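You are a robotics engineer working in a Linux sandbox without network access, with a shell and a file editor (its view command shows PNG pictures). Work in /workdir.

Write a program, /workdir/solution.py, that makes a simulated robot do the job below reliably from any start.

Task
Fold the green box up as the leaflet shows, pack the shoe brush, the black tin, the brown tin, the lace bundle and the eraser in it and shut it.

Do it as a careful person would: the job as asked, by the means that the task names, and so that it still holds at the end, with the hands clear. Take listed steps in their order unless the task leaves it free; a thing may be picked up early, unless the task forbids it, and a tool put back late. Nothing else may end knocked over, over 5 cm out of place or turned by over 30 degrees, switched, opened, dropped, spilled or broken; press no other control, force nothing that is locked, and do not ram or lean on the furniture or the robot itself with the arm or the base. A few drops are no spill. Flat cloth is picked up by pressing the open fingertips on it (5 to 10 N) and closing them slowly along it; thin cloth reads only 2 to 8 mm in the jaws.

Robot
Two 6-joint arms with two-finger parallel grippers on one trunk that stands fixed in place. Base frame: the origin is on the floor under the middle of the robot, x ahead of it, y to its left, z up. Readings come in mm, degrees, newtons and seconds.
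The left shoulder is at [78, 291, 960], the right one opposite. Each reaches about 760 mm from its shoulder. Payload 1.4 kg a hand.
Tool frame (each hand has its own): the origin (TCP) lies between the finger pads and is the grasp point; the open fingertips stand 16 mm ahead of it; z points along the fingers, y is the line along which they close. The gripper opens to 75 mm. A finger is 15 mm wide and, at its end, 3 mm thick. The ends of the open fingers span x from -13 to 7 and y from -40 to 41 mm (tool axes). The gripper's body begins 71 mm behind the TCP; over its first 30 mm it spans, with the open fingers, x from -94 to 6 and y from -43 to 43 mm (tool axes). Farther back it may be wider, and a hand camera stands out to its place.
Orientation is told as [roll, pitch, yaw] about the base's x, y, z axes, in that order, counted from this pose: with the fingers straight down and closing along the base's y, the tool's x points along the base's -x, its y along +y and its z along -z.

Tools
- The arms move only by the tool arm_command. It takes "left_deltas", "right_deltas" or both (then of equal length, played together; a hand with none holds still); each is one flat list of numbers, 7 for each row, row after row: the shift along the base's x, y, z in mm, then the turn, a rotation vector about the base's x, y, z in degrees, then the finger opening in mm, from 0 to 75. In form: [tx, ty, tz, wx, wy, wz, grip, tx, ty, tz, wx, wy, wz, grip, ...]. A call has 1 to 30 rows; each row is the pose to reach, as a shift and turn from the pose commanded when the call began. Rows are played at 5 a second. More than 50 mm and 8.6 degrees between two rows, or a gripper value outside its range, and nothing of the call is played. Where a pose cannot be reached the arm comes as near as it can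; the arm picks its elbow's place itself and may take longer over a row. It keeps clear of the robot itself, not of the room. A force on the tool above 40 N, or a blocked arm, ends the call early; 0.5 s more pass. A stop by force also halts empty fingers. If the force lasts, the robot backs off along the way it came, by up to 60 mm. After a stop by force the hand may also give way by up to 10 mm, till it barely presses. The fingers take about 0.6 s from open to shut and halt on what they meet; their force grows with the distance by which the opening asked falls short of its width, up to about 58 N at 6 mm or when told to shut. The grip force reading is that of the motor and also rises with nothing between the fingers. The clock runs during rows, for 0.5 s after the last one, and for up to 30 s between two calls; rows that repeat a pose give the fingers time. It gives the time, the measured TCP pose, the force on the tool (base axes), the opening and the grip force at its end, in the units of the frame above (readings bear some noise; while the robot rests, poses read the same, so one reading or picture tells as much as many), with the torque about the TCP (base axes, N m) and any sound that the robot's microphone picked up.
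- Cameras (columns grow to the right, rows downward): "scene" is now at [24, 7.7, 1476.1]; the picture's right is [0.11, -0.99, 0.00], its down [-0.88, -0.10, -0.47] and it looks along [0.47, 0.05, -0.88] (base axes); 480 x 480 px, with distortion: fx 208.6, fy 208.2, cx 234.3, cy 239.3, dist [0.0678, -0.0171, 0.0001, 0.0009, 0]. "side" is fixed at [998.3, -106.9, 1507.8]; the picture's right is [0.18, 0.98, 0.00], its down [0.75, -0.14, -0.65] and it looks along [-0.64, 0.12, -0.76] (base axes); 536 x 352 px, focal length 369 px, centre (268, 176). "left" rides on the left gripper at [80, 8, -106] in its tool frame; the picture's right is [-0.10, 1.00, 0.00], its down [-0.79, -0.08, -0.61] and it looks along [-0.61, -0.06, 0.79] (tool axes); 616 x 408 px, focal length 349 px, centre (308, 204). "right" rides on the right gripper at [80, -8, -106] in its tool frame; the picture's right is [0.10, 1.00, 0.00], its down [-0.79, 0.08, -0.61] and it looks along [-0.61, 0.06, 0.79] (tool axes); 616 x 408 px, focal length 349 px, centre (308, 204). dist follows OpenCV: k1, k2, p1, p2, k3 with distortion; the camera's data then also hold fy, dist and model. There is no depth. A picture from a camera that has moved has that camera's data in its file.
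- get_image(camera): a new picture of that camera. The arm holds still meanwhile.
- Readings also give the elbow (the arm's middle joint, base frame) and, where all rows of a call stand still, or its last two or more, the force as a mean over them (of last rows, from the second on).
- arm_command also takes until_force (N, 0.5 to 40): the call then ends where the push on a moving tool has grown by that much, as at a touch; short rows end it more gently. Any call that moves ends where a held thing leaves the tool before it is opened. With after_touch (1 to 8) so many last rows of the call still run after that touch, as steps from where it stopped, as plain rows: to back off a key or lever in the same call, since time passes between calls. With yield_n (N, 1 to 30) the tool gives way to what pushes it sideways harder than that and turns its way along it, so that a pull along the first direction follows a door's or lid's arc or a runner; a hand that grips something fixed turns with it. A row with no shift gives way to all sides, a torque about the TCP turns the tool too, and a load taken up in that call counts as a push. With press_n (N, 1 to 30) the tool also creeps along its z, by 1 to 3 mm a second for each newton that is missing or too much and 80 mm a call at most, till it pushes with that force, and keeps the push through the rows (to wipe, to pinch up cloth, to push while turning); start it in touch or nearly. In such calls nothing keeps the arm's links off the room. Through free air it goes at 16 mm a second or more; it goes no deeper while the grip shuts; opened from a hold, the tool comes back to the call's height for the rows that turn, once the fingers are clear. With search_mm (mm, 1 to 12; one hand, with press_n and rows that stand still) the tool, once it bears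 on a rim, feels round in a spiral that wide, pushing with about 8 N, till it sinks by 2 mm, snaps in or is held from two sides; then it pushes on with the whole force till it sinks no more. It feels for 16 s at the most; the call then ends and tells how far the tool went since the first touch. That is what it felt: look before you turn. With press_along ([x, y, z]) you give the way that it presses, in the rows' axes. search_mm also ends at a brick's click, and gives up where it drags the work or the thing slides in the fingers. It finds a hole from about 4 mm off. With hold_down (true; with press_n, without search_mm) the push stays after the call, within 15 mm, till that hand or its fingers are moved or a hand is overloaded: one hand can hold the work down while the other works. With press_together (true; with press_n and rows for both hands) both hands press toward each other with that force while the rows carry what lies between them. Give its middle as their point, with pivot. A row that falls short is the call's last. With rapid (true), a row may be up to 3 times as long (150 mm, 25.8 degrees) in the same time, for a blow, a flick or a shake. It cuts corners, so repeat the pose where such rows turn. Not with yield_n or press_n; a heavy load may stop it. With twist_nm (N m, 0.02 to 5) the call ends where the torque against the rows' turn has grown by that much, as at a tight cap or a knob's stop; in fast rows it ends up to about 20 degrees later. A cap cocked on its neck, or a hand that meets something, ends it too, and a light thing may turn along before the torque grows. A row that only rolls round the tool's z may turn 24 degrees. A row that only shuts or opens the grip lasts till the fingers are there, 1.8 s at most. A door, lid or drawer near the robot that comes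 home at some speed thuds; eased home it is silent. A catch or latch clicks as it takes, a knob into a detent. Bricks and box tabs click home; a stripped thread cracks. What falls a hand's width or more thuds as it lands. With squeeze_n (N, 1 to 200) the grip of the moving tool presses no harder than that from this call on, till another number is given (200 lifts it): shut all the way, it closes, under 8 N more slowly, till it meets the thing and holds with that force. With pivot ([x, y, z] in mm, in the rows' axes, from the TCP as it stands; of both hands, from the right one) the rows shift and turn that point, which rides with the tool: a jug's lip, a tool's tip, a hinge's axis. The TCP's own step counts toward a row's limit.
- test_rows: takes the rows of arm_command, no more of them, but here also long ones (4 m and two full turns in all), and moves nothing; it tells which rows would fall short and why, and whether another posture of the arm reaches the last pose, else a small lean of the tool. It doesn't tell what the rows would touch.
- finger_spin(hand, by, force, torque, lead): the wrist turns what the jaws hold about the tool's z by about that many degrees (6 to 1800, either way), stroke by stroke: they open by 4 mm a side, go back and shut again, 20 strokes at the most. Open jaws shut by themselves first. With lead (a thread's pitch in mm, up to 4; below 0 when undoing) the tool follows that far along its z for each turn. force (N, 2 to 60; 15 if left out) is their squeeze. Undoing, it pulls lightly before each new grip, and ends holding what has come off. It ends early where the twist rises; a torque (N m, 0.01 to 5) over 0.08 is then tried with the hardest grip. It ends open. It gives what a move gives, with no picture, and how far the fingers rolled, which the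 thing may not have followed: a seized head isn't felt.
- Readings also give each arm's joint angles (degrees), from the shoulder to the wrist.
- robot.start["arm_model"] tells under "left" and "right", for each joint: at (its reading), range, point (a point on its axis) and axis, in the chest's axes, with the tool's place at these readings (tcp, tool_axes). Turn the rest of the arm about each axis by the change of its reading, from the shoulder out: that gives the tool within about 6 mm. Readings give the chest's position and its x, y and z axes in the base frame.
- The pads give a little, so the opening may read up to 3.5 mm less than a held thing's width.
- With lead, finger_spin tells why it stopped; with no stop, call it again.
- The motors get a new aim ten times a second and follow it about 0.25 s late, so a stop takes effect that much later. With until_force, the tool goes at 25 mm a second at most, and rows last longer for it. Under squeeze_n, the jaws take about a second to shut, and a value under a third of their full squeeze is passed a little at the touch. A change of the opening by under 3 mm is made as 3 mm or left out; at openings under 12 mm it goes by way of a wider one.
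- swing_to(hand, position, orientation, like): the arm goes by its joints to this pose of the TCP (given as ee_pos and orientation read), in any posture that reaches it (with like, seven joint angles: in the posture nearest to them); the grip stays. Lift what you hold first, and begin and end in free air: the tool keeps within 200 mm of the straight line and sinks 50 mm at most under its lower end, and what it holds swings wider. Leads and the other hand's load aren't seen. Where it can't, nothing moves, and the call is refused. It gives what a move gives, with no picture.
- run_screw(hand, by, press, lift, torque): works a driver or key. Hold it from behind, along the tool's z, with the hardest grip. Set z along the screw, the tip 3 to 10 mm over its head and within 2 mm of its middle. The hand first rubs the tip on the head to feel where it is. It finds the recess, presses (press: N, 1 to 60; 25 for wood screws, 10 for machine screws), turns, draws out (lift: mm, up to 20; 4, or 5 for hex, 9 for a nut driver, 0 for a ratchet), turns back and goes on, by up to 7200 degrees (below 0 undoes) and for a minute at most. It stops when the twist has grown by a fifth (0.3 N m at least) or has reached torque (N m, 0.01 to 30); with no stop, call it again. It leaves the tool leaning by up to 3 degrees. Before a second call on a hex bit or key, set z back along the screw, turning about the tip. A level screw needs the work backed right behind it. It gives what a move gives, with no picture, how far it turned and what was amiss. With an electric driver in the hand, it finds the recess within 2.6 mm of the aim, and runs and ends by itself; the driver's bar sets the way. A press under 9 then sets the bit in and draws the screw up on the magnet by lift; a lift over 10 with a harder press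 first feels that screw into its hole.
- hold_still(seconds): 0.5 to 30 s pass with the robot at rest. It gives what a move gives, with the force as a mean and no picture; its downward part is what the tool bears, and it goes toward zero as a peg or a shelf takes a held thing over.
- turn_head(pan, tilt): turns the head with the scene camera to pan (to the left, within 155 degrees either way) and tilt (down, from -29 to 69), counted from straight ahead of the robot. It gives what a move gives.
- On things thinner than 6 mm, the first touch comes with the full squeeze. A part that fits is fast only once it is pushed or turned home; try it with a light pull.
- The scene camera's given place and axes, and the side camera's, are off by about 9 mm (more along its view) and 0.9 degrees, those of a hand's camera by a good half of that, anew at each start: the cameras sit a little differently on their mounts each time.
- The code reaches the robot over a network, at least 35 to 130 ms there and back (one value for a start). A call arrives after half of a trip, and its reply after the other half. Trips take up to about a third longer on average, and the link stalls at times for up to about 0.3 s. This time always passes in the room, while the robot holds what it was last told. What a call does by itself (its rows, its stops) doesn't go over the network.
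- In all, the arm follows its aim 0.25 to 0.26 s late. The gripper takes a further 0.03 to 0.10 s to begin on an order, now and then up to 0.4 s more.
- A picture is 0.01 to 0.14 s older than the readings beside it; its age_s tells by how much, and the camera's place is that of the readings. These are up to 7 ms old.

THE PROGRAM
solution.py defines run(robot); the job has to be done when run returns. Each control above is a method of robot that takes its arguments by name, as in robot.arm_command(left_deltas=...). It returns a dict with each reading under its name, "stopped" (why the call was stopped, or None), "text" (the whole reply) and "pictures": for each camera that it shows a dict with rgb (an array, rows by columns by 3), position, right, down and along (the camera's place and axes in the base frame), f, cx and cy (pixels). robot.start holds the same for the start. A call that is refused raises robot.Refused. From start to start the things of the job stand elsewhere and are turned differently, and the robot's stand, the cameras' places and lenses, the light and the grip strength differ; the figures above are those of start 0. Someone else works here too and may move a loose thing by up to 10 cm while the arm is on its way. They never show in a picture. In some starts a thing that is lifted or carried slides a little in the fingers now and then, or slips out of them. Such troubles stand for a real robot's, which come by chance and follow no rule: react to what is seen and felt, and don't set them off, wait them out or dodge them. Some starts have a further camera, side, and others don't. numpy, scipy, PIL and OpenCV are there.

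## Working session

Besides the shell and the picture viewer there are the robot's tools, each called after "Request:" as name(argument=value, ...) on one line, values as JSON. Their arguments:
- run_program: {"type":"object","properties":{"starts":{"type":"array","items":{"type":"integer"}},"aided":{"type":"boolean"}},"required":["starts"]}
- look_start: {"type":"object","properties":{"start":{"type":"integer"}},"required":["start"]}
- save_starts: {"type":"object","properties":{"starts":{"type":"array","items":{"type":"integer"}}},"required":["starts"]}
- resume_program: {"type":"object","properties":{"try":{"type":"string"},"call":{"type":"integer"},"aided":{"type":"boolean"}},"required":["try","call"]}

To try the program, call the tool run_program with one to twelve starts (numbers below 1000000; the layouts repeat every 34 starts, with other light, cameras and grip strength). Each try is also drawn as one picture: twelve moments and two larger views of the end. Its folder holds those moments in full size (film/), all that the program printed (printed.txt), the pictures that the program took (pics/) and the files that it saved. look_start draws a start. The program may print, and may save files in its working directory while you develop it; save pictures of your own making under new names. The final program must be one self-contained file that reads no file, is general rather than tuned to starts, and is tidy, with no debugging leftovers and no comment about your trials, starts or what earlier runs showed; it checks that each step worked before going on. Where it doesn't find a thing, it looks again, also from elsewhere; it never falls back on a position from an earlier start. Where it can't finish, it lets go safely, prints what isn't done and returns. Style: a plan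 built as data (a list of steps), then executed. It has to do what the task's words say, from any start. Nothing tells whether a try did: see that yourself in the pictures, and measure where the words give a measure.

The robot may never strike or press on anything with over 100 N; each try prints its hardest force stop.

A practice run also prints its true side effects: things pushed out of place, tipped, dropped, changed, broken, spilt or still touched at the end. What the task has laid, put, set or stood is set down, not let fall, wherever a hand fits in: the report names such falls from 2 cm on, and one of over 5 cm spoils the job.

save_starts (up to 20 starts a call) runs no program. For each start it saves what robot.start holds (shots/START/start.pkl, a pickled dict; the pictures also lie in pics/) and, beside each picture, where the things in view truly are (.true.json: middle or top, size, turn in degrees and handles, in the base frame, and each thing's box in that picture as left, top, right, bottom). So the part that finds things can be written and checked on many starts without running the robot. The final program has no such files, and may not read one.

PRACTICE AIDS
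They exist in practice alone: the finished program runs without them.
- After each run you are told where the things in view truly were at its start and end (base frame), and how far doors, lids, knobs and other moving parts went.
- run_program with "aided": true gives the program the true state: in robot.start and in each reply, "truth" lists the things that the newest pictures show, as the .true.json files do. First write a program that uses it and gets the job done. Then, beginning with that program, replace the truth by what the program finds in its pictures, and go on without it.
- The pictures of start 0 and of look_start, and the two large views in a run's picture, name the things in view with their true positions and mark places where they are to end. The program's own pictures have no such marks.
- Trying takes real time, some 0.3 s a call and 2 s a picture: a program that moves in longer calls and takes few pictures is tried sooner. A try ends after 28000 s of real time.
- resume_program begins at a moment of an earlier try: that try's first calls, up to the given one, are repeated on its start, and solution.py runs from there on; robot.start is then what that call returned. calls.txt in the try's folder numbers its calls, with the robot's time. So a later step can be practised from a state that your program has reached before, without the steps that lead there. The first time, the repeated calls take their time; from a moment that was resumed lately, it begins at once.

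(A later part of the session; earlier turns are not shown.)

```bash
cd /workdir; cat runs/072_start3/log.txt | cut -c1-170
```

```text
   spot sb [ 0. 14.] 1
   spot bt [ -7. -12.] 0
   spot bt [ 4. 14.] 0
   spot lb [-3.  8.] -2
   spot eraser [-0.  6.] -3
  #63 ready [344. 212.  82.] e [-9.9 -2.2 -0.1] 
0 raise the right side #63 t=146 real=191 cpu=9 rows=568
  go l30 [lifting, right, right, (154.4, -35), 1, 0, 0, ((16, 8.5), (36, 7.5), (153, 5))] (array([-40., -20.]), 203)
  #68 see 0.92 p25 [344. 212.  82.] e [-9.   2.6  0.1] 
  #93 see 0.95 p28 [344. 213.  82.] e [-7.   0.3  0.2] right=87-1 rfe=-13+0 rbe=-13+0 
1 raise the left side #93 t=210 real=301 cpu=10 rows=770
  go r11 [lifting, left, left, (-154.4, 35), -1, 0, 0, ((16, 8.5), (36, 7.5), (153, 5))] (array([ 40., -20.]), 245)
  #98 see 0.87 p31 [344. 213.  82.] e [-14.5   0.6   0.4] 
raise the left side: the finger slipped off the card's edge
  #110 see 0.95 p34 [344. 213.  81.] e [-7.3  0.7  1. ] left=0+0 lfe=0-0 lbe=0+0 
  shift [ -0. -49. -22.]
  go l30 [carrying, right, -40, -30, -1] None
  #114 see 0.94 p37 [344. 213.  81.] e [-6.8  1.3  1. ] 
  #124 see 0.94 p40 [342. 165.  59.] e [-6.5  0.6  1.3] 
  go l9 [lifting, left, left, (-154.4, -70), -1, 0, 0, ((16, 8.5), (36, 7.5), (153, 5))] (array([  0., -20.]), 452)
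raise the left side: a move was cut short: left hand out of reach, approached as far as the arm can: row 2 (row 2: the arm would meet the other arm; short by 4.0 mm and 0
  #130 see 0.89 p43 [342. 165.  59.] e [-9.1 -0.2  1. ] left=0-0 lfe=0+2 
  shift [-9. 12. 16.]
  go l30 [carrying, right, -40, -15, -1] None
  #136 see 0.91 p46 [342. 165.  59.] e [-10.   -0.2   1.4] 
  #147 see 0.94 p49 [333. 175.  76.] e [-7.8  0.   0.3] 
  go r10 [lifting, left, left, (-154.4, -70), -1, 12, 0, ((16, 8.5), (36, 7.5), (153, 5))] (array([ 40., -60.]), 278)
  #152 see 0.90 p52 [333. 175.  76.] e [-11.9   0.1   0.4] 
raise the left side: the finger slipped off the card's edge
  #164 see 0.96 p55 [333. 175.  76.] e [-6.7 -0.4  0.4] left=0-1 lfe=0-1 
  go r9 [lifting, left, left, (-154.4, -35), -1, 0, 0, ((16, 8.5), (36, 7.5), (153, 5))] (array([40., 20.]), 279)
  #169 see 0.91 p58 [333. 175.  76.] e [-10.8   0.3   0.5] 
raise the left side: the finger slipped off the card's edge
  #181 see 0.96 p61 [333. 175.  76.] e [-6.2 -0.1  0.6] left=0-1 lfe=0-1 lbe=0+1 
  go r7 [lifting, left, left, (-154.4, -35), -1, 12, 0, ((16, 8.5), (36, 7.5), (153, 5))] (array([ 40., -20.]), 278)
  #187 see 0.88 p64 [333. 175.  76.] e [-10.6   0.4   0.6] 
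raise the left side: the finger slipped off the card's edge
  #199 see 0.95 p67 [334. 174.  76.] e [-7.1  0.5  0.6] left=1-1 lfe=0-1 lbe=0+1 
  go r8 [lifting, left, left, (-154.4, -70), -1, 0, 0, ((16, 8.5), (36, 7.5), (153, 5))] (array([ 40., -20.]), 278)
  #205 see 0.87 p70 [334. 174.  76.] e [-11.5   0.7   0.7] 
  #230 see 0.92 p73 [335. 174.  76.] e [-7.8  2.4  0.6] left=87-1 lfe=-12+1 lbe=-12+4 
2 fold the right front ear in #230 t=622 real=947 cpu=177 rows=1693
  go l19 [pinching, right front ear, (143.0, -132.0), -180.0, -1, 95, {right: 87}] (array([-20.,  50.]), 189)
  #237 see 0.83 p76 [335. 174.  76.] e [-7.6  2.7  0.7] 
  #253 see 0.95 p79 [335. 175.  76.] e [-6.5  1.4  0.8] rfe=55-2 
  go l17 [pinching, right front ear, (143.0, -132.0), 165.00000000000003, -1, 120, {right: 87}] (array([-65.,  50.]), 33)
  #259 see 0.87 p82 [335. 175.  76.] e [-8.4  2.4  0.8] 
  #275 see 0.94 p85 [335. 175.  76.] e [-6.4  3.5  0.6] rfe=70-1 
  go l24 [pinching, right front ear, (143.0, -132.0), -180.0, 1, 146, {right: 87}] (array([-20.,   0.]), 166)
  #281 see 0.91 p88 [335. 175.  76.] e [-8.1  1.7  0.5] 
  #296 see 0.95 p91 [334. 175.  76.] e [-7.1  3.8  1. ] rfe=87-0 
3 fold the left front ear in #296 t=760 real=1149 cpu=181 rows=2095
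  go r28 [pinching, left front ear, (-143.0, -132.0), -14.999999999999998, 1, 146, {left: 87}] (array([ 20., 118.]), 399)
  #302 see 0.88 p94 [334. 175.  76.] e [-9.5 -0.6  0.5] 
  #318 see 0.96 p97 [334. 174.  76.] e [-6.2  1.8  0.6] lfe=86+1 
4 fold the right back ear in #318 t=813 real=1222 cpu=183 rows=2265
  shift [ 54.  39. -25.]
  go l30 [carrying, left, -40, -15, 1] None
  #323 see 0.81 p100 [334. 174.  76.] e [-6.1  1.3  0.7] 
  #333 see 0.89 p103 [388. 211.  51.] e [-6.6  2.2  0.5] 
  go l30 [pinching, right back ear, (143.0, 132.0), -165.00000000000003, -1, 146, {right: 87}] (array([ -65., -118.]), 344)
  #338 see 0.81 p106 [388. 211.  51.] e [-7.6  1.4  0.7] 
  #354 see 0.87 p109 [387. 211.  52.] e [-7.   2.4  0.3] rbe=86+2 
5 raise the front wall #354 t=882 real=1342 cpu=190 rows=2458
  shift [-67. -70. -38.]
  go l30 [carrying, right, -40, 0, -1] None
  #359 see 0.81 p112 [387. 211.  52.] e [-6.3  3.4  0.1] 
  #369 see 0.92 p115 [318. 141.  14.] e [-6.2  1.3  0.7] 
  go r27 [lifting, front, inner, (-25, -203.3), -1, 0, 0, ((13.5, 8.5), (42, 4), (88, 3))] (array([-20.,  40.]), 410)
  #374 see 0.81 p118 [318. 141.  14.] e [-11.2   0.6   1.1] 
  #398 see 0.87 p121 [318. 140.  14.] e [-5.9  0.3  0.7] front=51+0 top=4-5 inner=1+1 
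6 roll the front wall over its ears and lock it #398 t=993 real=1536 cpu=213 rows=2769
  shift [45. 36. 11.]
  go l30 [carrying, right, 0, -30, -1] None
  #402 see 0.85 p124 [318. 140.  14.] e [-6.7  0.1  0.5] top=4-5 
  #412 see 0.85 p127 [361. 174.  25.] e [-4.5  3.3  0.5] 
  go r23 [rolling, -65, -1, 20] (array([-60.,  40.]), 258)
  #417 see 0.87 p130 [361. 174.  25.] e [-8.  -2.9  0.2] 
   ! 437 ['heard: click, click']
  #445 see 0.91 p133 [361. 172.  25.] e [-4.9 -0.7  0.3] front=90+0 top=80+7 inner=99-11 
7 fold the left back ear in #445 t=1093 real=1710 cpu=230 rows=3076
  shift [89. 15. 42.]
  go l30 [carrying, left, 0, 0, 1] None
  #450 see 0.91 p136 [361. 172.  25.] e [-6.2  2.   0.8] top=80+7 inner=99-11 
  #460 see 0.91 p139 [453. 180.  67.] e [-6.1  1.8  0.5] top=80+7 inner=99-11 
  go r19 [pinching, left back ear, (-143.0, 132.0), 14.999999999999998, -1, 146, {left: 87}] (array([20.,  0.]), 412)
  #465 see 0.82 p142 [453. 180.  67.] e [-9.   4.   0.2] top=80+7 inner=99-11 
  #482 see 0.95 p145 [451. 177.  68.] e [-4.6  0.9  0.8] top=80+7 inner=99-11 lbe=88-1 rfe=90-5 
8 raise the back wall #482 t=1175 real=1871 cpu=245 rows=3294
  go l21 [carrying, front, -60, -30, -1] None
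  #488 see 0.89 p148 [451. 177.  68.] e [-4.   0.5  0.7] top=80+7 inner=99-11 rfe=90-5 
  #501 see 0.95 p151 [470. 202. 150.] e [-6.9  0.7  1. ] top=79+8 inner=100-12 back=28-1 rfe=90-5 
9 raise the lid #501 t=1220 real=1946 cpu=254 rows=3396
  shift [-129. -150.   75.]
  go l30 [carrying, left, -40, 0, -1] None
  #507 see 0.89 p154 [470. 202. 150.] e [-5.6 -1.7  0.8] top=79+8 inner=100-12 rfe=90-5 
  #518 see 0.86 p157 [ 335.   55. -134.] e [-7.6 -4.2  0.8] top=79+8 inner=100-12 
  go r21 [swinging, tuck, (60, 362), 1, -20, 0, 40] (array([-101.5,  -60. ]), 151)
  #523 see 0.86 p160 [ 335.   55. -134.] e [-7.5 -1.5  0.3] top=79+8 inner=100-12 rfe=90-5 
  #536 see 0.86 p163 [ 335.   55. -134.] e [-6.4 -2.5  0.2] top=79+8 inner=100-12 lid=20-4 tuck=1+2 rfe=90-5 
10 fold the right wing in #536 t=1317 real=2126 cpu=283 rows=3628
  go r20 [pinching, right wing, (136.0, 289), -110.0, 1.0, 100, {back: 65, tuck: 0}] (array([-45.,  10.]), 278)
  #542 see 0.77 p166 [ 335.   55. -134.] e [-6.2 -2.8  0.1] front=90-5 top=79+8 inner=100-12 
  #557 see 0.83 p169 [ 336.   54. -135.] e [-6.4 -1.7  1. ] front=90-5 top=79+8 inner=100-12 back=42+3 lid=17-3 tuck=-2+2 rw=58-1 
  shift [ 39.  26. -31.]
  go l30 [carrying, left, -40, -30, -1] None
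  #562 see 0.81 p172 [ 336.   54. -135.] e [-5.9 -3.9  0.9] front=90-6 top=79+8 inner=100-12 
  #572 see 0.90 p175 [ 373.   83. -165.] e [-4.6 -2.2  0.5] front=90-5 top=79+8 inner=100-12 rfe=90-5 
  go r18 [pinching, right wing, (136.0, 289), -98.0, -1.0, 162, {back: 65, tuck: -25}] (array([ 45., -35.]), 256)
  #577 see 0.91 p178 [ 373.   83. -165.] e [-4.5 -2.3  0.1] top=79+8 inner=100-12 rfe=90-5 
  #592 see 0.91 p181 [ 373.   82. -166.] e [-5.  -3.5  0.6] front=90-5 top=79+8 inner=100-12 lid=15-3 tuck=-7-2 rfe=90-5 rw=94-1 
11 fold the left wing in #592 t=1426 real=2334 cpu=293 rows=3930
  shift [-17.  16. -16.]
  go l30 [carrying, left, -40, -15, -1] None
  #596 see 0.88 p184 [ 373.   82. -166.] e [-4.6 -5.5  0.3] front=90-5 top=79+8 inner=100-12 
  #606 see 0.93 p187 [359. 106. 178.] e [-6.7 -1.6  0.1] top=79+8 inner=100-12 rfe=90-5 
  go r20 [pinching, left wing, (-136.0, 289), -90.0, 1.0, 100, {tuck: 0}] (array([  0., -35.]), 111)
  #611 see 0.87 p190 [359. 106. 178.] e [-9.9 -7.3  0.7] front=90-5 top=79+8 inner=100-12 rfe=90-5 
  #626 see 0.92 p193 [359. 106. 178.] e [-6.8 -2.6  0.6] front=90-5 top=79+8 inner=100-12 back=38+3 lid=17-3 tuck=-7-0 lw=58+0 rfe=90-5 
  shift [ 5. 26. -8.]
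  go l30 [carrying, left, 0, -30, -1] None
  #630 see 0.87 p196 [359. 106. 178.] e [-6.7 -3.5  0.1] front=90-5 top=79+8 inner=100-12 rfe=90-5 
  #640 see 0.90 p199 [365. 132. 170.] e [-6.7 -0.8  0.6] top=79+8 inner=100-12 rfe=90-5 
  go r18 [pinching, left wing, (-136.0, 289), -82.0, 1.0, 162, {back: 65, tuck: -25}] (array([  0., -35.]), 112)
  #646 see 0.83 p202 [365. 132. 170.] e [-9.1 -4.9  0.8] top=79+8 inner=100-12 rfe=90-5 
  #662 see 0.89 p205 [365. 132. 170.] e [-7.  -3.   0.4] front=90-5 top=79+8 inner=100-12 lid=17-4 tuck=-8+4 lw=95-1 rfe=90-5 
12 fold the tuck in #662 t=1563 real=2589 cpu=311 rows=4303
  shift [14. 37. 30.]
  go l30 [carrying, left, 0, -15, -1] None
  #666 see 0.83 p208 [365. 132. 170.] e [-7.7 -5.3  0.1] front=90-5 top=79+8 inner=100-12 
  #676 see 0.90 p211 [ 375.  169. -161.] e [-5.3 -0.7  0.5] top=79+8 inner=100-12 rfe=90-5 
  go r27 [pinching, tuck, (0, 345), -130, 1, 130, {back: 24}] (array([-101.5,  -60. ]), 125)
  #681 see 0.91 p214 [ 375.  169. -161.] e [-4.6 -3.  -0.1] top=79+8 inner=100-12 
  #697 see 0.94 p217 [ 374.  170. -162.] e [-5.3 -2.4  1.1] top=79+8 inner=100-12 lid=18+1 tuck=76-0 rfe=90-6 
13 pack the shoe brush #697 t=1636 real=2715 cpu=321 rows=4506
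   spot sb [-277.  652.] -16
   miss bt
   spot bt [-393.  590.] 0
   miss lb
   miss eraser
   miss bt
   miss lb
   miss eraser
   miss bt
   miss lb
   miss eraser
   spot bt [-442.   -8.] 0
   miss lb
   miss eraser
   spot lb [-8. -7.] -1
   spot eraser [-8. -6.] -2
pack the shoe brush: the hands find no room to pack the shoe brush
  #712 see 0.93 p226 [ 374.  170. -162.] e [-5.7 -3.3  0.8] top=79+9 inner=100-12 rfe=90-6 
pack the shoe brush: the hands find no room to pack the shoe brush
  #717 see 0.92 p229 [ 374.  170. -162.] e [-5.3 -3.3  0.8] top=79+9 inner=100-12 rfe=90-6 
pack the shoe brush: the hands find no room to pack the shoe brush
  #720 see 0.92 p232 [ 374.  170. -162.] e [-5.1 -3.1  0.7] top=79+9 inner=100-12 rfe=90-6 
pack the shoe brush: the hands find no room to pack the shoe brush
  #725 see 0.93 p235 [ 374.  170. -162.] e [-5.  -3.2  0.8] top=79+9 inner=100-12 rfe=90-7 
pack the shoe brush: the hands find no room to pack the shoe brush
  #728 see 0.91 p238 [ 374.  170. -162.] e [-4.9 -3.2  0.8] top=79+9 inner=100-12 rfe=90-7 
pack the shoe brush: the hands find no room to pack the shoe brush
  #731 see 0.92 p241 [ 374.  170. -162.] e [-4.9 -3.3  0.8] top=79+9 inner=100-12 rfe=90-7 
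stopped at 13: could not pack the shoe brush
```

```bash
cd /workdir; cat runs/072_start2/log.txt | cut -c1-170; echo; cat runs/072_start1/log.txt | cut -c1-170; echo; cat runs/072_start12/log.txt; cat runs/072_start12/detail.txt | tail -4
```

```text
   spot sb [ 7. 16.] 0
   spot bt [ 112. -182.] 0
   spot bt [10. 15.] 0
   spot lb [ 4. 10.] -10
   spot eraser [4. 7.] 3
   spot bt [  88. -212.] 0
   spot lb [ -6. -19.] 0
  #73 ready [302. 162.  67.] e [-4.   1.1 -0.7] 
0 raise the right side #73 t=169 real=215 cpu=9 rows=628
  go l29 [lifting, right, right, (154.4, 0), 1, 0, 0, ((16, 8.5), (36, 7.5), (153, 5))] (array([-40., -20.]), 341)
  #78 see 0.93 p25 [302. 162.  67.] e [-3.6  2.6 -0.3] 
raise the right side: the finger slipped off the card's edge
  #92 see 0.97 p28 [302. 162.  67.] e [-2.5  2.5 -0.4] right=0+1 rfe=0+0 rbe=0-0 
  go l24 [lifting, right, right, (154.4, 35), 1, 0, 0, ((16, 8.5), (36, 7.5), (153, 5))] (array([-40., -20.]), 197)
  #97 see 0.88 p31 [302. 162.  67.] e [-4.   2.3 -0.4] 
raise the right side: the finger slipped off the card's edge
  #114 see 0.97 p34 [302. 162.  67.] e [-3.3  3.3 -0.2] right=0+1 rfe=0+1 rbe=0+0 
  go l24 [lifting, right, right, (154.4, -35), 1, 0, 20, ((16, 8.5), (36, 7.5), (153, 5))] (array([-40., -60.]), 354)
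  #120 see 0.93 p37 [302. 162.  67.] e [-4.8  1.9 -0.4] 
raise the right side: the finger slipped off the card's edge
  #137 see 0.97 p40 [301. 162.  67.] e [-2.4  3.6 -0.3] right=-0+1 rfe=0+0 rbe=0+0 
  go l20 [lifting, right, right, (154.4, 35), 1, 12, 0, ((16, 8.5), (36, 7.5), (153, 5))] (array([-40.,  20.]), 354)
  #143 see 0.95 p43 [301. 162.  67.] e [-4.6  2.7 -0.6] 
raise the right side: the finger slipped off the card's edge
  #158 see 0.97 p46 [300. 162.  67.] e [-2.5  4.5 -0.2] right=0+1 rfe=0+1 rbe=0+0 
  go l20 [lifting, right, right, (154.4, -35), 1, 0, 0, ((16, 8.5), (36, 7.5), (153, 5))] (array([-40., -60.]), 354)
  #164 see 0.93 p49 [300. 162.  67.] e [-3.3  3.1 -0.4] 
  #190 see 0.94 p52 [300. 162.  67.] e [-1.7  3.2 -0.2] right=88-0 rfe=-15+1 rbe=-15-0 
1 raise the left side #190 t=369 real=528 cpu=18 rows=1241
  shift [ 56. -17. -16.]
  go l30 [carrying, right, -40, -30, -1] None
  #194 see 0.90 p55 [300. 162.  67.] e [-1.8  3.3 -0.5] 
  #205 see 0.94 p58 [355. 148.  51.] e [-1.6  3.5 -0.1] 
  go l15 [lifting, left, left, (-154.4, -70), -1, 12, 0, ((16, 8.5), (36, 7.5), (153, 5))] (array([ 40., -20.]), 453)
raise the left side: a move was cut short: left hand out of reach, approached as far as the arm can: row 27 (row 27: the arm would meet the other arm; short by 25.0 mm an
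  #211 see 0.89 p61 [355. 148.  51.] e [-5.2 -0.1  0.3] left=0+1 lfe=0+5 
  shift [-1. 12.  5.]
  go l30 [carrying, right, -40, -15, -1] None
  #218 see 0.86 p64 [355. 148.  51.] e [-4.9  1.1 -0.5] 
  #228 see 0.94 p67 [351. 158.  57.] e [-2.7  4.  -0.2] 
  go l12 [lifting, left, left, (-154.4, -70), -1, 0, 0, ((16, 8.5), (36, 7.5), (153, 5))] (array([ 40., -20.]), 453)
  #235 see 0.89 p70 [351. 158.  57.] e [-3.7 -1.4  0.2] 
raise the left side: the finger slipped off the card's edge
  #245 see 0.86 p73 [352. 158.  57.] e [-0.9 -1.4  0.9] left=0+30 lfe=0+3 
  go r24 [lifting, left, left, (-154.4, -35), -1, 0, 0, ((16, 8.5), (36, 7.5), (153, 5))] (array([ 0., 60.]), 413)
  #252 see 0.51 p76 [352. 158.  57.] e [-7.6 -1.3  1.3] left=0+28 
  #266 see 0.96 p79 [352. 158.  57.] e [-1.2  1.9  0.5] left=0-2 lfe=0-0 lbe=0+1 
  go l8 [lifting, left, left, (-154.4, -70), -1, 0, 0, ((16, 8.5), (36, 7.5), (153, 5))] (array([ 40., -20.]), 453)
  #275 see 0.70 p82 [352. 158.  57.] e [-0.6 -4.6  0.6] 
   ! 280 ['stopped in row 9 (right hand): the arm was blocked; the commanded pose is now the measured one']
raise the left side: a move was cut short: stopped in row 9 (right hand): the arm was blocked; the commanded pose is now the measured one
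  #285 see 0.87 p85 [353. 158.  58.] e [-1.9 -2.4  0.4] left=0+33 lfe=0+0 
  go r24 [lifting, left, left, (-154.4, -35), -1, 12, 0, ((16, 8.5), (36, 7.5), (153, 5))] (array([40., 20.]), 150)
  #294 see 0.69 p88 [353. 158.  58.] e [-6.8 -1.6 -0.4] left=0+31 
  #309 see 0.96 p91 [353. 158.  58.] e [-1.9  1.9 -0.2] left=0-2 lfe=0-0 lbe=0+1 
  shift [ 25. -30.  11.]
  go l30 [carrying, right, -40, 0, -1] None
  #314 see 0.94 p94 [353. 158.  58.] e [-2.1  1.4 -0.3] 
  #324 see 0.94 p97 [363. 138.  66.] e [-1.3  1.6 -0.1] 
  go r8 [lifting, left, left, (-154.4, -35), -1, 0, -18, ((16, 8.5), (36, 7.5), (153, 5))] (array([40., 20.]), 122)
  #330 see 0.90 p100 [363. 138.  66.] e [-2.2  1.7 -0. ] 
raise the left side: the finger slipped off the card's edge
  #342 see 0.95 p103 [363. 138.  66.] e [-0.6  1.8 -0.1] left=0-1 lfe=1-0 lbe=0+1 
stopped at 1: could not raise the left side

   miss sb
   spot bt [-18. -15.] 0
   spot bt [-8.  9.] 0
   spot lb [-16.   8.] -3
   spot eraser [-10.   7.] 7
   spot sb [ -9. -17.] -1
   miss eraser
   miss eraser
   miss eraser
   spot eraser [-14.   6.] -1
  #219 ready [356. 203.  61.] e [-18.4  -1.7  -0.7] 
0 raise the right side #219 t=486 real=606 cpu=20 rows=1832
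  go l30 [lifting, right, right, (154.4, -70), 1, 0, 0, ((16, 8.5), (36, 7.5), (153, 5))] (array([-40., -60.]), 190)
  #226 see 0.92 p69 [356. 203.  61.] e [-16.3   1.4  -0.4] 
raise the right side: the finger slipped off the card's edge
  #242 see 0.97 p72 [356. 203.  61.] e [-16.    1.3  -0.4] right=7-1 rfe=0-0 rbe=0-1 
  go l30 [lifting, right, right, (154.4, -35), 1, 0, 0, ((16, 8.5), (36, 7.5), (153, 5))] (array([-40., -20.]), 190)
  #248 see 0.93 p75 [356. 203.  61.] e [-17.3   2.4  -0.5] 
  #271 see 0.88 p78 [356. 203.  61.] e [-16.4   1.9  -0.2] right=89-1 rfe=-21+53 rbe=-21-3 
1 raise the left side #271 t=578 real=741 cpu=24 rows=2111
  shift [ 65. -17.  26.]
  go l30 [carrying, right, -40, -30, -1] None
  #276 see 0.86 p81 [356. 203.  61.] e [-16.    1.6  -0.2] rfe=-21+53 
  #288 see 0.89 p84 [420. 188.  87.] e [-15.6   1.5   0.5] rfe=-21+53 
  go r16 [lifting, left, left, (-154.4, 70), -1, 0, 0, ((16, 8.5), (36, 7.5), (153, 5))] (array([40., 60.]), 422)
  #294 see 0.78 p87 [420. 188.  87.] e [-15.6   0.4   0.5] rfe=-21+53 
raise the left side: the finger slipped off the card's edge
  #306 see 0.91 p90 [421. 187.  87.] e [-15.1   1.3   0.2] left=0-0 lfe=0-1 lbe=0+0 
  go r16 [lifting, left, left, (-154.4, 70), -1, 12, 0, ((16, 8.5), (36, 7.5), (153, 5))] (array([40., 60.]), 422)
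  #311 see 0.85 p93 [421. 187.  87.] e [-16.6   0.8   0.5] rfe=-21+53 
raise the left side: the finger slipped off the card's edge
  #325 see 0.91 p96 [421. 187.  87.] e [-14.7   0.7   0.2] left=0-0 lfe=0-1 lbe=0-0 
  shift [-7. -8.  1.]
  go l30 [carrying, right, -40, -15, -1] None
  #329 see 0.91 p99 [421. 187.  87.] e [-15.5   0.8   0.2] rfe=-21+53 
  #340 see 0.88 p102 [414. 177.  88.] e [-16.2   2.    0.6] rfe=-21+53 
  go r14 [lifting, left, left, (-154.4, 35), -1, 24, 0, ((16, 8.5), (36, 7.5), (153, 5))] (array([40., 60.]), 422)
  #347 see 0.84 p105 [414. 177.  88.] e [-15.4   0.7   0.6] rfe=-21+53 
raise the left side: the finger slipped off the card's edge
  #359 see 0.90 p108 [415. 176.  88.] e [-15.7   2.    0.4] left=0-1 lfe=0-1 lbe=0+0 
  go r12 [lifting, left, left, (-154.4, 70), -1, 24, 0, ((16, 8.5), (36, 7.5), (153, 5))] (array([40., 60.]), 422)
  #365 see 0.83 p111 [415. 176.  88.] e [-15.3   0.9   0.6] rfe=-21+53 
raise the left side: the finger slipped off the card's edge
  #379 see 0.90 p114 [415. 176.  89.] e [-15.4   1.7  -0.5] left=0-1 lfe=0-1 lbe=0+0 
  go l10 [lifting, left, left, (-154.4, 0), -1, 0, 0, ((16, 8.5), (36, 7.5), (153, 5))] (array([ 0., 20.]), 453)
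raise the left side: a move was cut short: right hand out of reach, approached as far as the arm can: row 1 (row 1: the arm would meet the other arm; short by 4.0 mm and 
  #393 see 0.90 p117 [415. 176.  89.] e [-15.6   1.9  -0.6] left=0-0 lfe=0-1 lbe=0+0 rfe=-21+53 
  go r11 [lifting, left, left, (-154.4, -35), -1, 0, 20, ((16, 8.5), (36, 7.5), (153, 5))] (array([ 0., 20.]), 439)
  #399 see 0.86 p120 [415. 176.  89.] e [-18.3   1.9  -0.4] rfe=-21+53 
   ! 404 ['stopped in row 8 (right hand): the arm was blocked (hand on something outside); the commanded pose is now the ']
raise the left side: a move was cut short: stopped in row 8 (right hand): the arm was blocked (hand on something outside); the commanded pose is now the measured one
  #415 see 0.90 p123 [415. 176.  89.] e [-14.8   1.8  -0.3] left=0-0 lfe=0-1 lbe=0+0 rfe=-21+53 
stopped at 1: could not raise the left side

   ! 24 ['stopped in row 10 (left hand): the force on the tool passed its limit at 40 N (the readings are from after the']
stopped at -1: a move was cut short: stopped in row 10 (left hand): the force on the tool passed its limit at 40 N (the readings are from after the stop); the commanded pose is now the measured one
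#26 l lag [ 2.1 -3.6  3. ] F [0. 0. 0.] dev [ 0.1 -0.8 -0.4 -0.6  0.2  0.2] g0.0 |
#27 l lag [ 2.2 -4.9  3.2] F [0. 0. 0.] dev [-1.8  0.2 -1.7  1.3  1.8 -2.1] g74.8 |
#28 l lag [ 0.5 -2.4 -3.6] F [0. 0. 0.] dev [-0.6  0.1 -0.2  0.2  0.5 -0.2] g74.8 |
#29 r lag [-1.1 -1.2 -1.1] F [0. 0. 0.] dev [-0.   0.1 -0.3  0.1  0.2  0.1] g75.1 |
```

```bash
cd /workdir; f(){ awk -v a=$2 -v b=$3 '{n=substr($1,2)+0; if(n>=a&&n<=b) print}' runs/072_start$1/detail.txt | cut -d'|' -f1 | cut -c1-110; echo; }; f 3 71 80; f 3 101 105; f 2 81 88; f 2 167 175; f 1 297 301
```

```text
#71 l lag [ 0.6 -0.4 -1.9] F [ 0.  0. -3.] dev [-0.2  1.4  0.9 -1.4 -0.4  0. ] g50.1 
#72 l lag [ 1.3 -0.8 -0.9] F [-8.5 -0.  -1. ] dev [-2.3  0.4  1.2  2.7 -7.5 -2. ] g50.7 
#73 l lag [ 1.3 -0.7 -0. ] F [-9.4 -0.   2.3] dev [-2.3 -0.6  0.   4.5 -8.5 -2.4] g51.0 
#74 l lag [-1.1  0.3 -0.1] F [0. 0. 0.] dev [ 0.1  0.2  0.   0.1 -0.3  0. ] g50.1 
#75 l lag [-0.8 -0.2 -0.5] F [ 0.  0. -3.] dev [-0.4  1.1  1.1 -1.4 -0.4 -0. ] g49.8 
#76 l lag [ 1.1 -1.4 -0.5] F [-7.5  0.  -1. ] dev [-2.1  0.3  0.9  2.4 -6.7 -2. ] g50.7 
#77 l lag [ 0.2 -1.  -0.5] F [-7.8 -0.   1.7] dev [-1.9 -0.9  0.4  2.9 -7.5 -2.1] g50.7 
#78 l lag [-1.2 -0.8  0.7] F [0. 0. 0.] dev [ 0.2  0.2 -0.2  0.2 -0.5  0. ] g50.1 
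#79 l lag [-0.  -2.2  1.4] F [0. 0. 0.] dev [-0.2  0.3  0.3 -0.3 -0.4 -0.3] g50.1 
#80 l lag [ 2.6 -2.8  0.1] F [-5.  0.  0.] dev [-1.4 -0.3  0.7  1.2 -4.2 -1.2] g50.4 

#101 r lag [ 1.9  0.8 -2.9] F [ 0.  0. -3.] dev [ 0.3  1.6  0.3 -1.7 -0.7  0.1] g49.8 
#102 r lag [-3.2  2.4 -1.1] F [ 8.5 -0.  -1. ] dev [  1.2  -0.8  -1.4 -10.1   3.5   1.9] g50.4 
#103 r lag [-67.1  10.7 -37.8] F [ 9.4 -0.   2.3] dev [ 0.1 -1.   0.3 -1.   0.6  0.6] g49.6 
#104 l lag [-0.1 -0.7 -1.6] F [0. 0. 0.] dev [-0.3  0.6  0.6 -0.8 -0.3 -0.1] g0.0 
#105 l lag [-0.5  1.1 -0.6] F [0. 0. 0.] dev [ 0.1 -0.5 -0.2  0.3  0.4  0.1] g0.0 

#81 l lag [ 1.1 -1.  -1.1] F [ 0.  0. -3.] dev [-0.1  1.6  0.3 -1.   0.1 -0.2] g49.9 
#82 l lag [ 3.3 -1.3 -0.8] F [-8.5  0.  -1. ] dev [-1.9  0.5  1.2  3.5 -6.5 -2.3] g50.7 
#83 l lag [26.8 -3.9 -4.9] F [-9.4 -0.   2.3] dev [-0.6 -0.3  0.3  2.7 -3.1 -1.3] g49.9 
#84 l lag [ 3.   0.7 -1.6] F [0. 0. 0.] dev [-0.1 -0.3 -0.3  0.2  0.5 -0.1] g67.8 
#85 l lag [-0.2  1.6 -1.2] F [0. 0. 0.] dev [-0.1 -0.3 -0.5  0.6  0.7  0. ] g67.8 
#86 r lag [ 0.8  0.1 -1.2] F [0. 0. 0.] dev [ 0.2  0.1 -0.4  0.1 -0.4  0.1] g0.0 
#87 r lag [ 3.4 -0.5  0.6] F [0. 0. 0.] dev [-0.1 -0.2 -0.2  0.5  0.3 -0.2] g0.0 
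#88 l lag [ 1.7 -1.1  0.5] F [0. 0. 0.] dev [-0.1 -0.7  0.4  0.  -0.  -0.3] g74.9 

#167 l lag [ 0.1 -1.3 -0.8] F [ 0.  0. -3.] dev [-0.2  1.6  0.3 -0.9 -0.2 -0.1] g49.8 
#168 l lag [ 2.7 -2.1 -1.1] F [-8.5  0.  -1. ] dev [-2.2  0.9  0.5  3.8 -6.7 -2.2] g50.6 
#169 l lag [ 2.7 -1.5 -0.7] F [-9.4 -0.   2.3] dev [-2.2 -0.5  0.2  4.8 -7.5 -2.3] g50.7 
#170 l lag [-1.3  0.   0.9] F [0. 0. 0.] dev [ 0.1  0.5 -0.7  0.9  0.3 -0.1] g49.8 
#171 l lag [-0.6 -1.5  0.1] F [ 0.  0. -3.] dev [-0.2  1.5  0.2 -0.7 -0.3 -0.2] g49.8 
#172 l lag [ 3.1 -1.5 -1.1] F [-7.5 -0.  -1. ] dev [-1.8  0.5  1.1  2.6 -6.  -1.8] g50.6 
#173 l lag [ 1.4 -1.   0.3] F [-7.8 -0.   1.7] dev [-1.7 -0.7  0.2  3.9 -6.9 -2. ] g50.4 
#174 l lag [-1.7  0.2  0.4] F [0. 0. 0.] dev [ 0.1  0.5 -0.6  0.8  0.2 -0.1] g49.8 
#175 l lag [-1.3 -1.3  1.1] F [0. 0. 0.] dev [-0.4  0.6  0.   0.1  0.2 -0.5] g49.9 

#297 r lag [ 2.1 -1.8 -0.7] F [ 0.  0. -3.] dev [-0.   1.3  0.5 -2.  -0.3  0.2] g49.7 
#298 r lag [-2.5  1.2 -4. ] F [ 8.5 -0.  -1. ] dev [ 1.6 -0.2 -1.2 -9.1  4.7  1.9] g50.5 
#299 r lag [-56.2   7.1 -32.8] F [ 9.4 -0.   2.3] dev [ 0.   0.  -1.3 -0.8  1.2  1.1] g49.7 
#300 l lag [-0.6 -2.6 -1.1] F [0. 0. 0.] dev [-0.1 -0.  -0.5  0.6 -0.1 -0.1] g0.0 
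#301 l lag [-0.2  2.7 -1.9] F [0. 0. 0.] dev [-0.1 -0.6 -0.1  0.4  0.2  0.2] g0.0 
```

View /workdir/runs/072_start3/film.png

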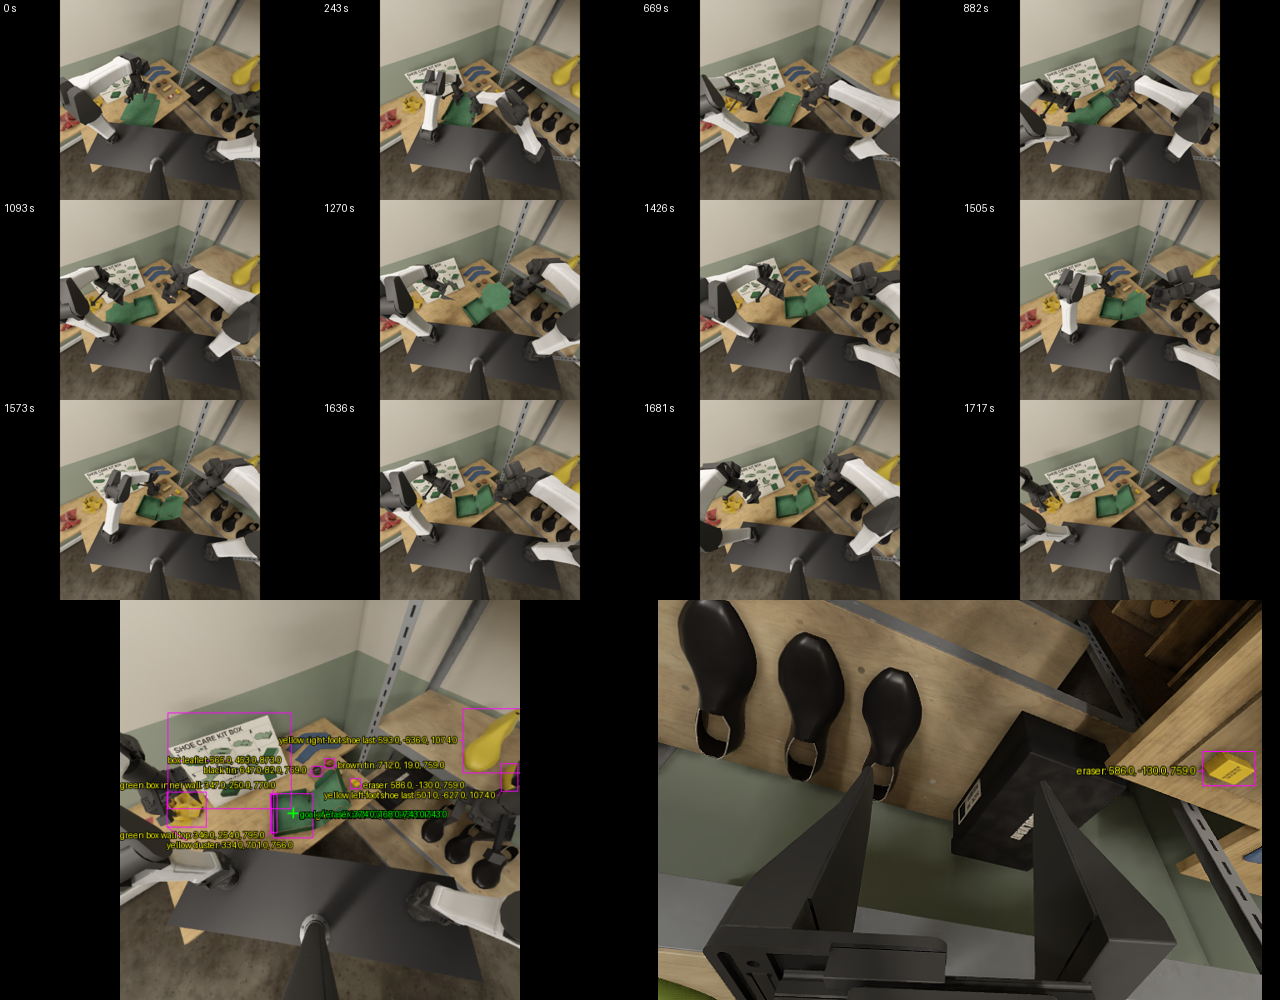

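```bash
cd /workdir; cat src/f_* src/i_*
```

```text
# ---------------------------------------------------------------- looking

PALM = np.array(list(itertools.product((-94, 6), (-45, 45), (-69, -100))), float)
# What stands around the work, from corner to corner in the table's axes: cloths, socks, shelf board, lasts and post.
SURROUNDINGS = np.array([[(-1200, 400, 0), (-745, 680, 52)], [(-240, 395, 0), (85, 660, 10)], [(25, -800, 220), (450, 200, 295)],
                         [(105, -800, 295), (450, 0, 380)], [(20, 160, -100), (65, 215, 900)]], float)


def shown(hand, a, points):
    """The share of these points that a hand's camera would show in each posture, past its fingers and the beam."""
    eyes, axes = hand.camera(a, hand.errors)
    local = (points - eyes[:, None]) @ axes
    right, down = np.moveaxis(local[..., :2] / np.maximum(local[..., 2:], 1), -1, 0)
    framed = (abs(right) < .82) & (down > -.55) & (down < np.where(abs(right) < .2, .25, -.08))
    return (framed & (distances(np.linspace(points, eyes[:, None], 7), [BEAM]).min(0) > 0)).mean(1)


class Watcher(Body):
    """Finds out where things are, and how the arms and cameras are off."""

    def __init__(self, robot):
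        super().__init__(robot)
        self.head = np.zeros(3), np.eye(3)   # how the scene camera truly sits on its mount
        self.random = np.random.default_rng(0)
        self.goods, self.board = {}, None    # each of the goods with its place and yaw; the board as a block
        self.woods = {name: [wood_samples(data["rgb"])] for name, data in robot.start["pictures"].items()}

    def picture(self, name):
        data = self.robot.get_image(camera=name)["pictures"][name]
        (eye, axes), balls = camera_pose(data), {hand.name: hand.balls(hand.actual(), hand.opening) for hand in self.hands}
        self.woods[name] = (self.woods[name] + [wood_samples(data["rgb"])])[:8]
        white = np.median(np.concatenate(self.woods[name] + [np.full((1, 3), 4.9, np.float32)]), 0)
        if name == "scene":
            picture = Picture(data, eye + axes @ self.head[0], axes @ self.head[1], white, np.concatenate(list(balls.values())))
            picture.given, picture.doubt = (eye, axes), np.repeat([1.5, .1], 3)
            return picture
        hand = getattr(self, name)
        R = axes @ hand.mount[1].T
        hand.read = hand.angles(eye - R @ hand.mount[0], R)
        (eye, axes), (p, R) = hand.camera(hand.read, hand.errors), hand.pose(hand.read + hand.misreading(hand.read))
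        balls[name][:HAND] = eye - 999 * axes[:, 2]
        parts = [p + points @ R.T for points in (*np.split(fingers(hand.opening), 2), PALM)]
        picture = Picture(data, eye, axes, white, np.concatenate(list(balls.values())), parts)
        picture.read = hand.read
        return picture

    def views(self, hand, targets, distances, margin):
        """The postures, clear of everything, in which a hand's camera looks at one of these points."""
        sight = PRESSES @ hand.mount[1] @ unit([0, -.25, 1])
        offsets = -apply(PRESSES, hand.mount[0]) - np.array(distances)[:, None, None] * sight
        p = (np.array(targets)[:, None, None] + offsets).reshape(-1, 3)
        turn = np.arange(len(p)) % len(PRESSES)
        a, other = hand.solve(p, PRESSES[turn]), self.other(hand)
        a = a[(hand.room(a) > 10) & (sight[turn, 2] < -.55)]
        return a[self.clearance(hand, a, 75., self.box.blocks(), other.balls(other.actual(), other.opening)[None]) > margin]

    def stand_back(self):
        self.travel({hand: (np.r_[azimuth, hand.parked[1:]], 75) for hand, azimuth in zip(self.hands, (45, -25))})

    def find_box(self):
        """Find the flat blank and what stands around it, with the head turned if need be."""
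        self.stand_back()
        pan, tilt = self.robot.start["head pan, tilt"]
        for turn in (0, 20, -20, 45):
            if turn:
                self.robot.turn_head(pan=pan + turn, tilt=tilt)
            picture = self.picture("scene")
            if box := find_blank(picture):
                self.box = fit(place_roughly(box, [picture], step=4), [picture], freedom(20, 5), (4, 4, 3, 3, 2, 2))[0]
                return picture
        raise Trouble("the blank is nowhere to be seen")

    def note_furniture(self, picture):
        rating, corner, axes = find_table(picture, self.box.origin)
        foot, turn = find_leaflet(picture, corner, axes)
        leaning_back = turn @ rot(-27 * X)
        self.table, self.head_place = (corner, axes), picture.eye
        self.room = [BEAM, (foot + leaning_back @ [0, 58, 148], leaning_back, np.array([212, 60, 150.]))]
        self.room += [(corner + axes @ (low + high) / 2, axes, (high - low) / 2) for low, high in SURROUNDINGS]
        self.furniture = self.room

    def inland(self, points):
        """How far points lie within the table's near edge and its right end."""
        corner, axes = self.table
        along, back, _ = np.moveaxis((points - corner) @ axes, -1, 0)
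        return np.minimum(np.minimum(back, -along), np.minimum(along + 1000, 715 - back))

    def study(self, hand, count=9):
        """Pictures of the blank from postures that differ as much as possible, each located on the blank."""
        box = self.box
        a = self.views(hand, box.place([(u, v, 0) for u in (-90, 0, 90) for v in (-130, 0, 130)]), (280, 340, 400), 55)
        share = shown(hand, a, box.place(MARKS[MARK_CUT][::8]))
        a = a[share >= np.median(share)]
        chosen = [hand.target]
        while len(chosen) <= count:
            chosen.append(a[cdist(a * [1, 1, 1, .8, .8, .6], np.array(chosen) * [1, 1, 1, .8, .8, .6]).min(1).argmax()])
        pictures, chosen = [], chosen[1:]
        while chosen:
            goal = chosen.pop(cdist(chosen, [hand.target]).argmin())
            with contextlib.suppress(Trouble):
                self.travel({hand: (goal, 75)})
                picture = self.picture(hand.name)
                if locate(picture, box) > .6:
                    pictures.append(picture)
        return pictures

    def lookout(self, hand, points, variety=0.):
        """Bring a hand to a near posture from which its camera shows most of these points."""
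        middle = points.mean(0)
        a = self.views(hand, [middle], (300, 370, 440), 45)
        aside = norm(cross(hand.chain(a)[0] - middle, unit(self.head_place - middle)))
        costs = abs((a - hand.target) * [1, 1, 1, .8, .7, .6]).max(1, initial=0) / 100 + .7 * ramp(aside, 200, 80)
        costs += variety * self.random.normal(size=len(a)) - 2.5 * shown(hand, a, points)
        for goal in a[costs.argsort()[:3]]:
            with contextlib.suppress(Trouble):
                return self.travel({hand: (goal, 75)}, parking=False)

    def see(self, loose=(), step=32):
        """Fit the box to a picture from each camera; gives the share of its edges that were found."""
        pictures = [self.picture(name) for name in ("scene", "left", "right")]
        self.box, share = fit(place_roughly(self.box, pictures, loose, step), pictures, freedom(6, 2, 1, loose))
        return share

    def look(self, loose=()):
        """Find out where the box is and how these panels stand; from elsewhere, if it is not seen well."""
        for variety in (0, .3, .6):
            points = np.concatenate([self.box.rim()[::5]] + [self.box.on(name, PANELS[name][3]) for name in loose])
            for hand in self.hands:
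                self.lookout(hand, points, variety)
            if self.see(loose, 64 if variety else 32) > .4:
                return
            loose = list(PANELS)[1:] if variety else loose

    def glance(self):
        """With the hands at the box, make sure that it is still where it was."""
        before = self.box
        self.see()
        if norm((self.box.where - before.where) * [1, 1, 3]) > 14:
            raise Trouble("the box has been moved")

    def support(self, point):
        """The height of what lies under a point: the table, the board or the box's base."""
        blocks = self.box.blocks()[:1] + [self.board] * bool(self.board)
        return max([TABLE] + [middle[2] + half[2] for middle, axes, half in blocks if (abs((point - middle) @ axes) < half)[:2].all()])

    def spot(self, picture, name, near, size, least=.4):
        """Note where one of the goods lies, if a picture shows it around a point."""
        rating, place, yaw = find_good(picture, name, near, size, lambda points: self.inland(points) > 5)
        ray = place + GOODS[name][3] * Z - picture.eye
        if rating > least:
            self.goods[name] = place + ray * (self.support(place) - place[2]) / ray[2], yaw
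        return rating > least

    def find_goods(self, names):
        """Look for goods all over the table, and then with a hand's camera at one likely place after another."""
        (corner, axes), scene = self.table, self.picture("scene")
        hints = [find_good(scene, name, corner + axes @ [-400, 250, 5], 520, lambda points: self.inland(points) > 5)[1] for name in names]
        places = [np.median(hints, 0), self.box.origin] + [corner + axes @ [along, 200, 5] for along in (-170, -400, -700)]
        for variety, middle, hand in itertools.product((0, .5), places, (self.right, self.left)):
            self.lookout(hand, grid(middle, 110, 55).reshape(-1, 3), variety)
            picture = self.picture(hand.name)
            names = [name for name in names if not (self.spot(picture, name, middle, 190) and
                     picture.at(picture.clear, picture.pixels(outline(name, *self.goods[name]))).min() > .5)]
            if not names:
                return
        for name in names:
            self.goods.pop(name, None)
        raise Trouble(f"the {names[0]} is nowhere to be seen")

    def find_board(self):
        """The board lies under the goods, and the brush lies across it."""
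        self.find_goods(list(GOODS))
        middle, axes = np.mean([place for place, _ in self.goods.values()], 0), yawed(self.goods["shoe brush"][1])
        self.board = np.r_[middle[:2], TABLE + 4.5], axes, np.array([96, 151, 4.5])
        self.furniture = self.room + [self.board] + [as_block(name, *where, 5) for name, where in self.goods.items()]
        self.goods = {}
# ---------------------------------------------------------------- packing

DOWN = attitude(-Z, -X)
GRIP = np.array([-2, 0, 8.])   # the point of the tool that lies in the middle of a held thing
SQUEEZE = 20
# Where the goods go in the tray (u, v, yaw); they leave room for the fingers, the lid's wings and its tuck.
ARRANGEMENTS = [dict(zip(GOODS, np.array(slots) * [side, 1, 1])) for side in (1, -1) for slots in (
    [(-28, -36, 0), (-57, 33, 0), (6, 33, 0), (64, 35, 90), (60, -36, 0)],
    [(-28, -36, 0), (-57, 33, 0), (6, 33, 0), (64, -22, 90), (60, 52, 0)])]
Grips = collections.namedtuple("Grips", "score width offset lean tilt R middle height")


class Packer(Folder):
    """Puts the goods into the tray."""

    arrangement = ARRANGEMENTS[0]

    def grips(self, hand, name, place, yaw, spare, blocks):
        """The ways for a hand to hold one of the goods that lies at a place, with the fingers opened by so much more."""
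        length, width, height, _ = GOODS[name]
        turns = range(0, 360, 15 if length == width else 90 if length < 60 else 180)
        offsets = [0] + [side * share * (length - 40) for side in (-1, 1) for share in (.25, .5) if length > 60]
        tilts = (0,) if length == width else (0, -7, 7, -14, 14)
        turn, offset, lean, tilt = np.array(list(itertools.product(turns, offsets, range(-14, 50, 7), tilts)), float).T
        R = yawed(yaw + turn) @ rot(tilt[:, None] * X) @ rot(-lean[:, None] * Y) @ DOWN
        held = np.where(turn % 180, length, width)
        opening = np.minimum(held + spare, 75)
        points = (fingers(0)[::4] + np.sign(fingers(9)[::4] * Y) * opening[:, None, None] / 2 - GRIP) @ R.swapaxes(1, 2)
        over, middle = 2.5 - points[..., 2].min(1), place + offset[:, None] * yawed(yaw + turn)[..., 0]
        points += (middle + over[:, None] * Z)[:, None]
        p = middle + over[:, None] * Z - R @ GRIP
        a = hand.solve(np.array([p, p + 90 * Z, p + 15 * Z - 55 * R[..., 2]]), R)
        score = np.minimum(np.minimum(3 * hand.room(a).min(0), 30), 3 * (height - 6 - (opening + held) / 2 * sin(abs(tilt))))
        good = score > 0
        balls = hand.balls(a[:, good], opening[good])
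        score[good] = np.min([score[good], gaps(balls, self.room).min((0, 2)) - 5, tucked(balls).min(0) - 15,
                              gaps(balls, blocks + [self.board, TABLETOP])[..., FINGERS:].min((0, 2)),
                              4 * distances(points[good], blocks).min(-1) - 4], 0)
        score -= abs(tilt) / 3 + abs(offset) / 8 + abs(lean - 10) / 12
        return Grips(*(part[score > 0] for part in (score, held, offset, lean, tilt, R, middle, over)))

    def around(self, box, goods, name):
        """The walls of the tray and the other goods, as obstacles."""
        return box.blocks(["base"]) + [as_block(other, *where) for other, where in goods.items() if other != name]

    def picks(self, name):
        return {hand: self.grips(hand, name, *self.goods[name], 18, self.around(self.box, self.goods, name)) for hand in self.hands}

    def transfer(self, name, picks, box, slot, goods):
        """The best way to bring one of the goods to a slot: score, hand, width held, and the waypoints there and here."""
        best = 0, None
        for hand, here in picks.items():
            there = self.grips(hand, name, box.place((*slot[:2], CARD)), box.yaw + slot[2], 9, self.around(box, goods, name))
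            if len(here.score) and len(there.score):
                width, offset, lean, tilt = (abs(a[:, None] - b) for a, b in zip(here[1:5], there[1:5]))
                scores = np.minimum(here.score[:, None], there.score) + (here.score[:, None] + there.score) / 20
                scores -= 99 * (width + offset) + (lean * GOODS[name][0] / 300) ** 2 / 2 + (tilt / 4) ** 2
                i, j = np.unravel_index(scores.argmax(), scores.shape)
                if scores[i, j] > best[0]:
                    best = scores[i, j], (hand, here.width[i], *((grips.middle[k] + here.height[i] * Z, grips.R[k])
                                                                 for grips, k in ((here, i), (there, j))))
        return best

    def rate_arrangement(self, slots, picks, box):
        """The least room that the hands have while they pack the goods in this way."""
        goods, least = dict(self.goods), 99
        for name in picks:
            least = min(least, self.transfer(name, picks[name], box, slots[name], goods)[0])
            goods[name] = box.place((*slots[name][:2], CARD)), box.yaw + slots[name][2]
            if least <= 0:
                break
        return least

    def packed(self, name):
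        """Whether one of the goods lies in the tray, clear of where the wings and the tuck come down."""
        if name not in self.goods:
            return False
        u, v, _ = ((outline(name, *self.goods[name]) - self.box.origin) @ self.box.R).T
        return abs(u).max() < 93 and v.min() > -68 and v.max() < 92

    def inspect(self, hand, name, size):
        """Note where a hand's camera shows the goods; one of them has to be near its last place."""
        picture = self.picture(hand.name)
        for other, (place, yaw) in list(self.goods.items()):
            if other != name and picture.at(picture.clear, picture.pixels(outline(other, place, yaw))).min() > .5:
                self.spot(picture, other, place, 20, .5)
        place, _ = self.goods.pop(name)
        if not self.spot(picture, name, place, size, .25):
            raise Trouble(f"the {name} is not where it should be")

    def fetch(self, name, slot):
        """Bring a hand over one of the goods, look at it from there and choose how to move it."""
        for _ in range(3):
            plan = self.transfer(name, self.picks(name), self.box, slot, self.goods)[1]
            if not plan:
                raise Trouble(f"the hands find no room to pack the {name}")
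            hand, _, (p, R), (q, Q) = plan
            over = hand.posture(way(p + 15 * Z - 55 * R[:, 2], R, 75, tip=GRIP))
            swept = hand.balls(np.linspace(over[0], hand.posture(way(q + 60 * Z, Q, 75, tip=GRIP))[0], 8), 75.)
            other = self.other(hand)
            self.travel({other: self.aside(other, swept, [self.box]), hand: over}, self.around(self.box, self.goods, None))
            before = outline(name, *self.goods[name])
            self.inspect(hand, name, 125)
            if cdist(before, outline(name, *self.goods[name])).min(1).max() < 15:
                return self.transfer(name, {hand: self.picks(name)[hand]}, self.box, slot, self.goods)[1] or plan
        raise Trouble(f"the {name} does not lie still")

    def set_down(self, hand, p, R, width, blocks):
        """Bring a held thing over a place, set it down with a light push and let go of it."""
        self.travel({hand: hand.posture(way(p + 90 * Z, R, 0, tip=GRIP))}, blocks, parking=False)
        self.move({hand: [way(p + 25 * Z, R, 0, tip=GRIP)]}, 16, rest=0)
        self.move({hand: [way(p + 2 * Z, R, 0, tip=GRIP), way(p, R, 0, -3 * Z, GRIP)]}, 7, rest=2)
        self.carrying = False
        self.grasp(hand, min(width + 9, 75))
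        self.move({hand: [way(p + height * Z, R, hand.grip, tip=GRIP) for height in (3, 90)]}, 16)

    def put(self, name):
        slot = self.arrangement[name]
        hand, width, (p, R), target = self.fetch(name, slot)
        opening = min(width + 18, 75)
        self.move({hand: [way(p + 25 * Z, R, opening, tip=GRIP), way(p, R, opening, tip=GRIP)]}, 9, rest=2)
        self.grasp(hand, 0, squeeze_n=SQUEEZE)
        blocks = [(middle, axes, half + 12) for middle, axes, half in self.around(self.box, self.goods, name)]
        del self.goods[name]
        if abs(hand.opening - width + 1.5) > 6:
            raise Trouble(f"the fingers did not get hold of the {name}")
        self.carrying = True
        try:
            self.move({hand: [way(p + 90 * Z, R, 0, tip=GRIP)]}, 16)
            self.set_down(hand, *target, width, blocks)
        except Trouble:
            if self.carrying and hand.opening > width / 2:
                self.set_down(hand, p, R, width, blocks)
            raise
        self.goods[name] = self.box.place((*slot[:2], CARD)), self.box.yaw + slot[2]
        self.grasp(hand, 75)
        self.inspect(hand, name, 60)
```

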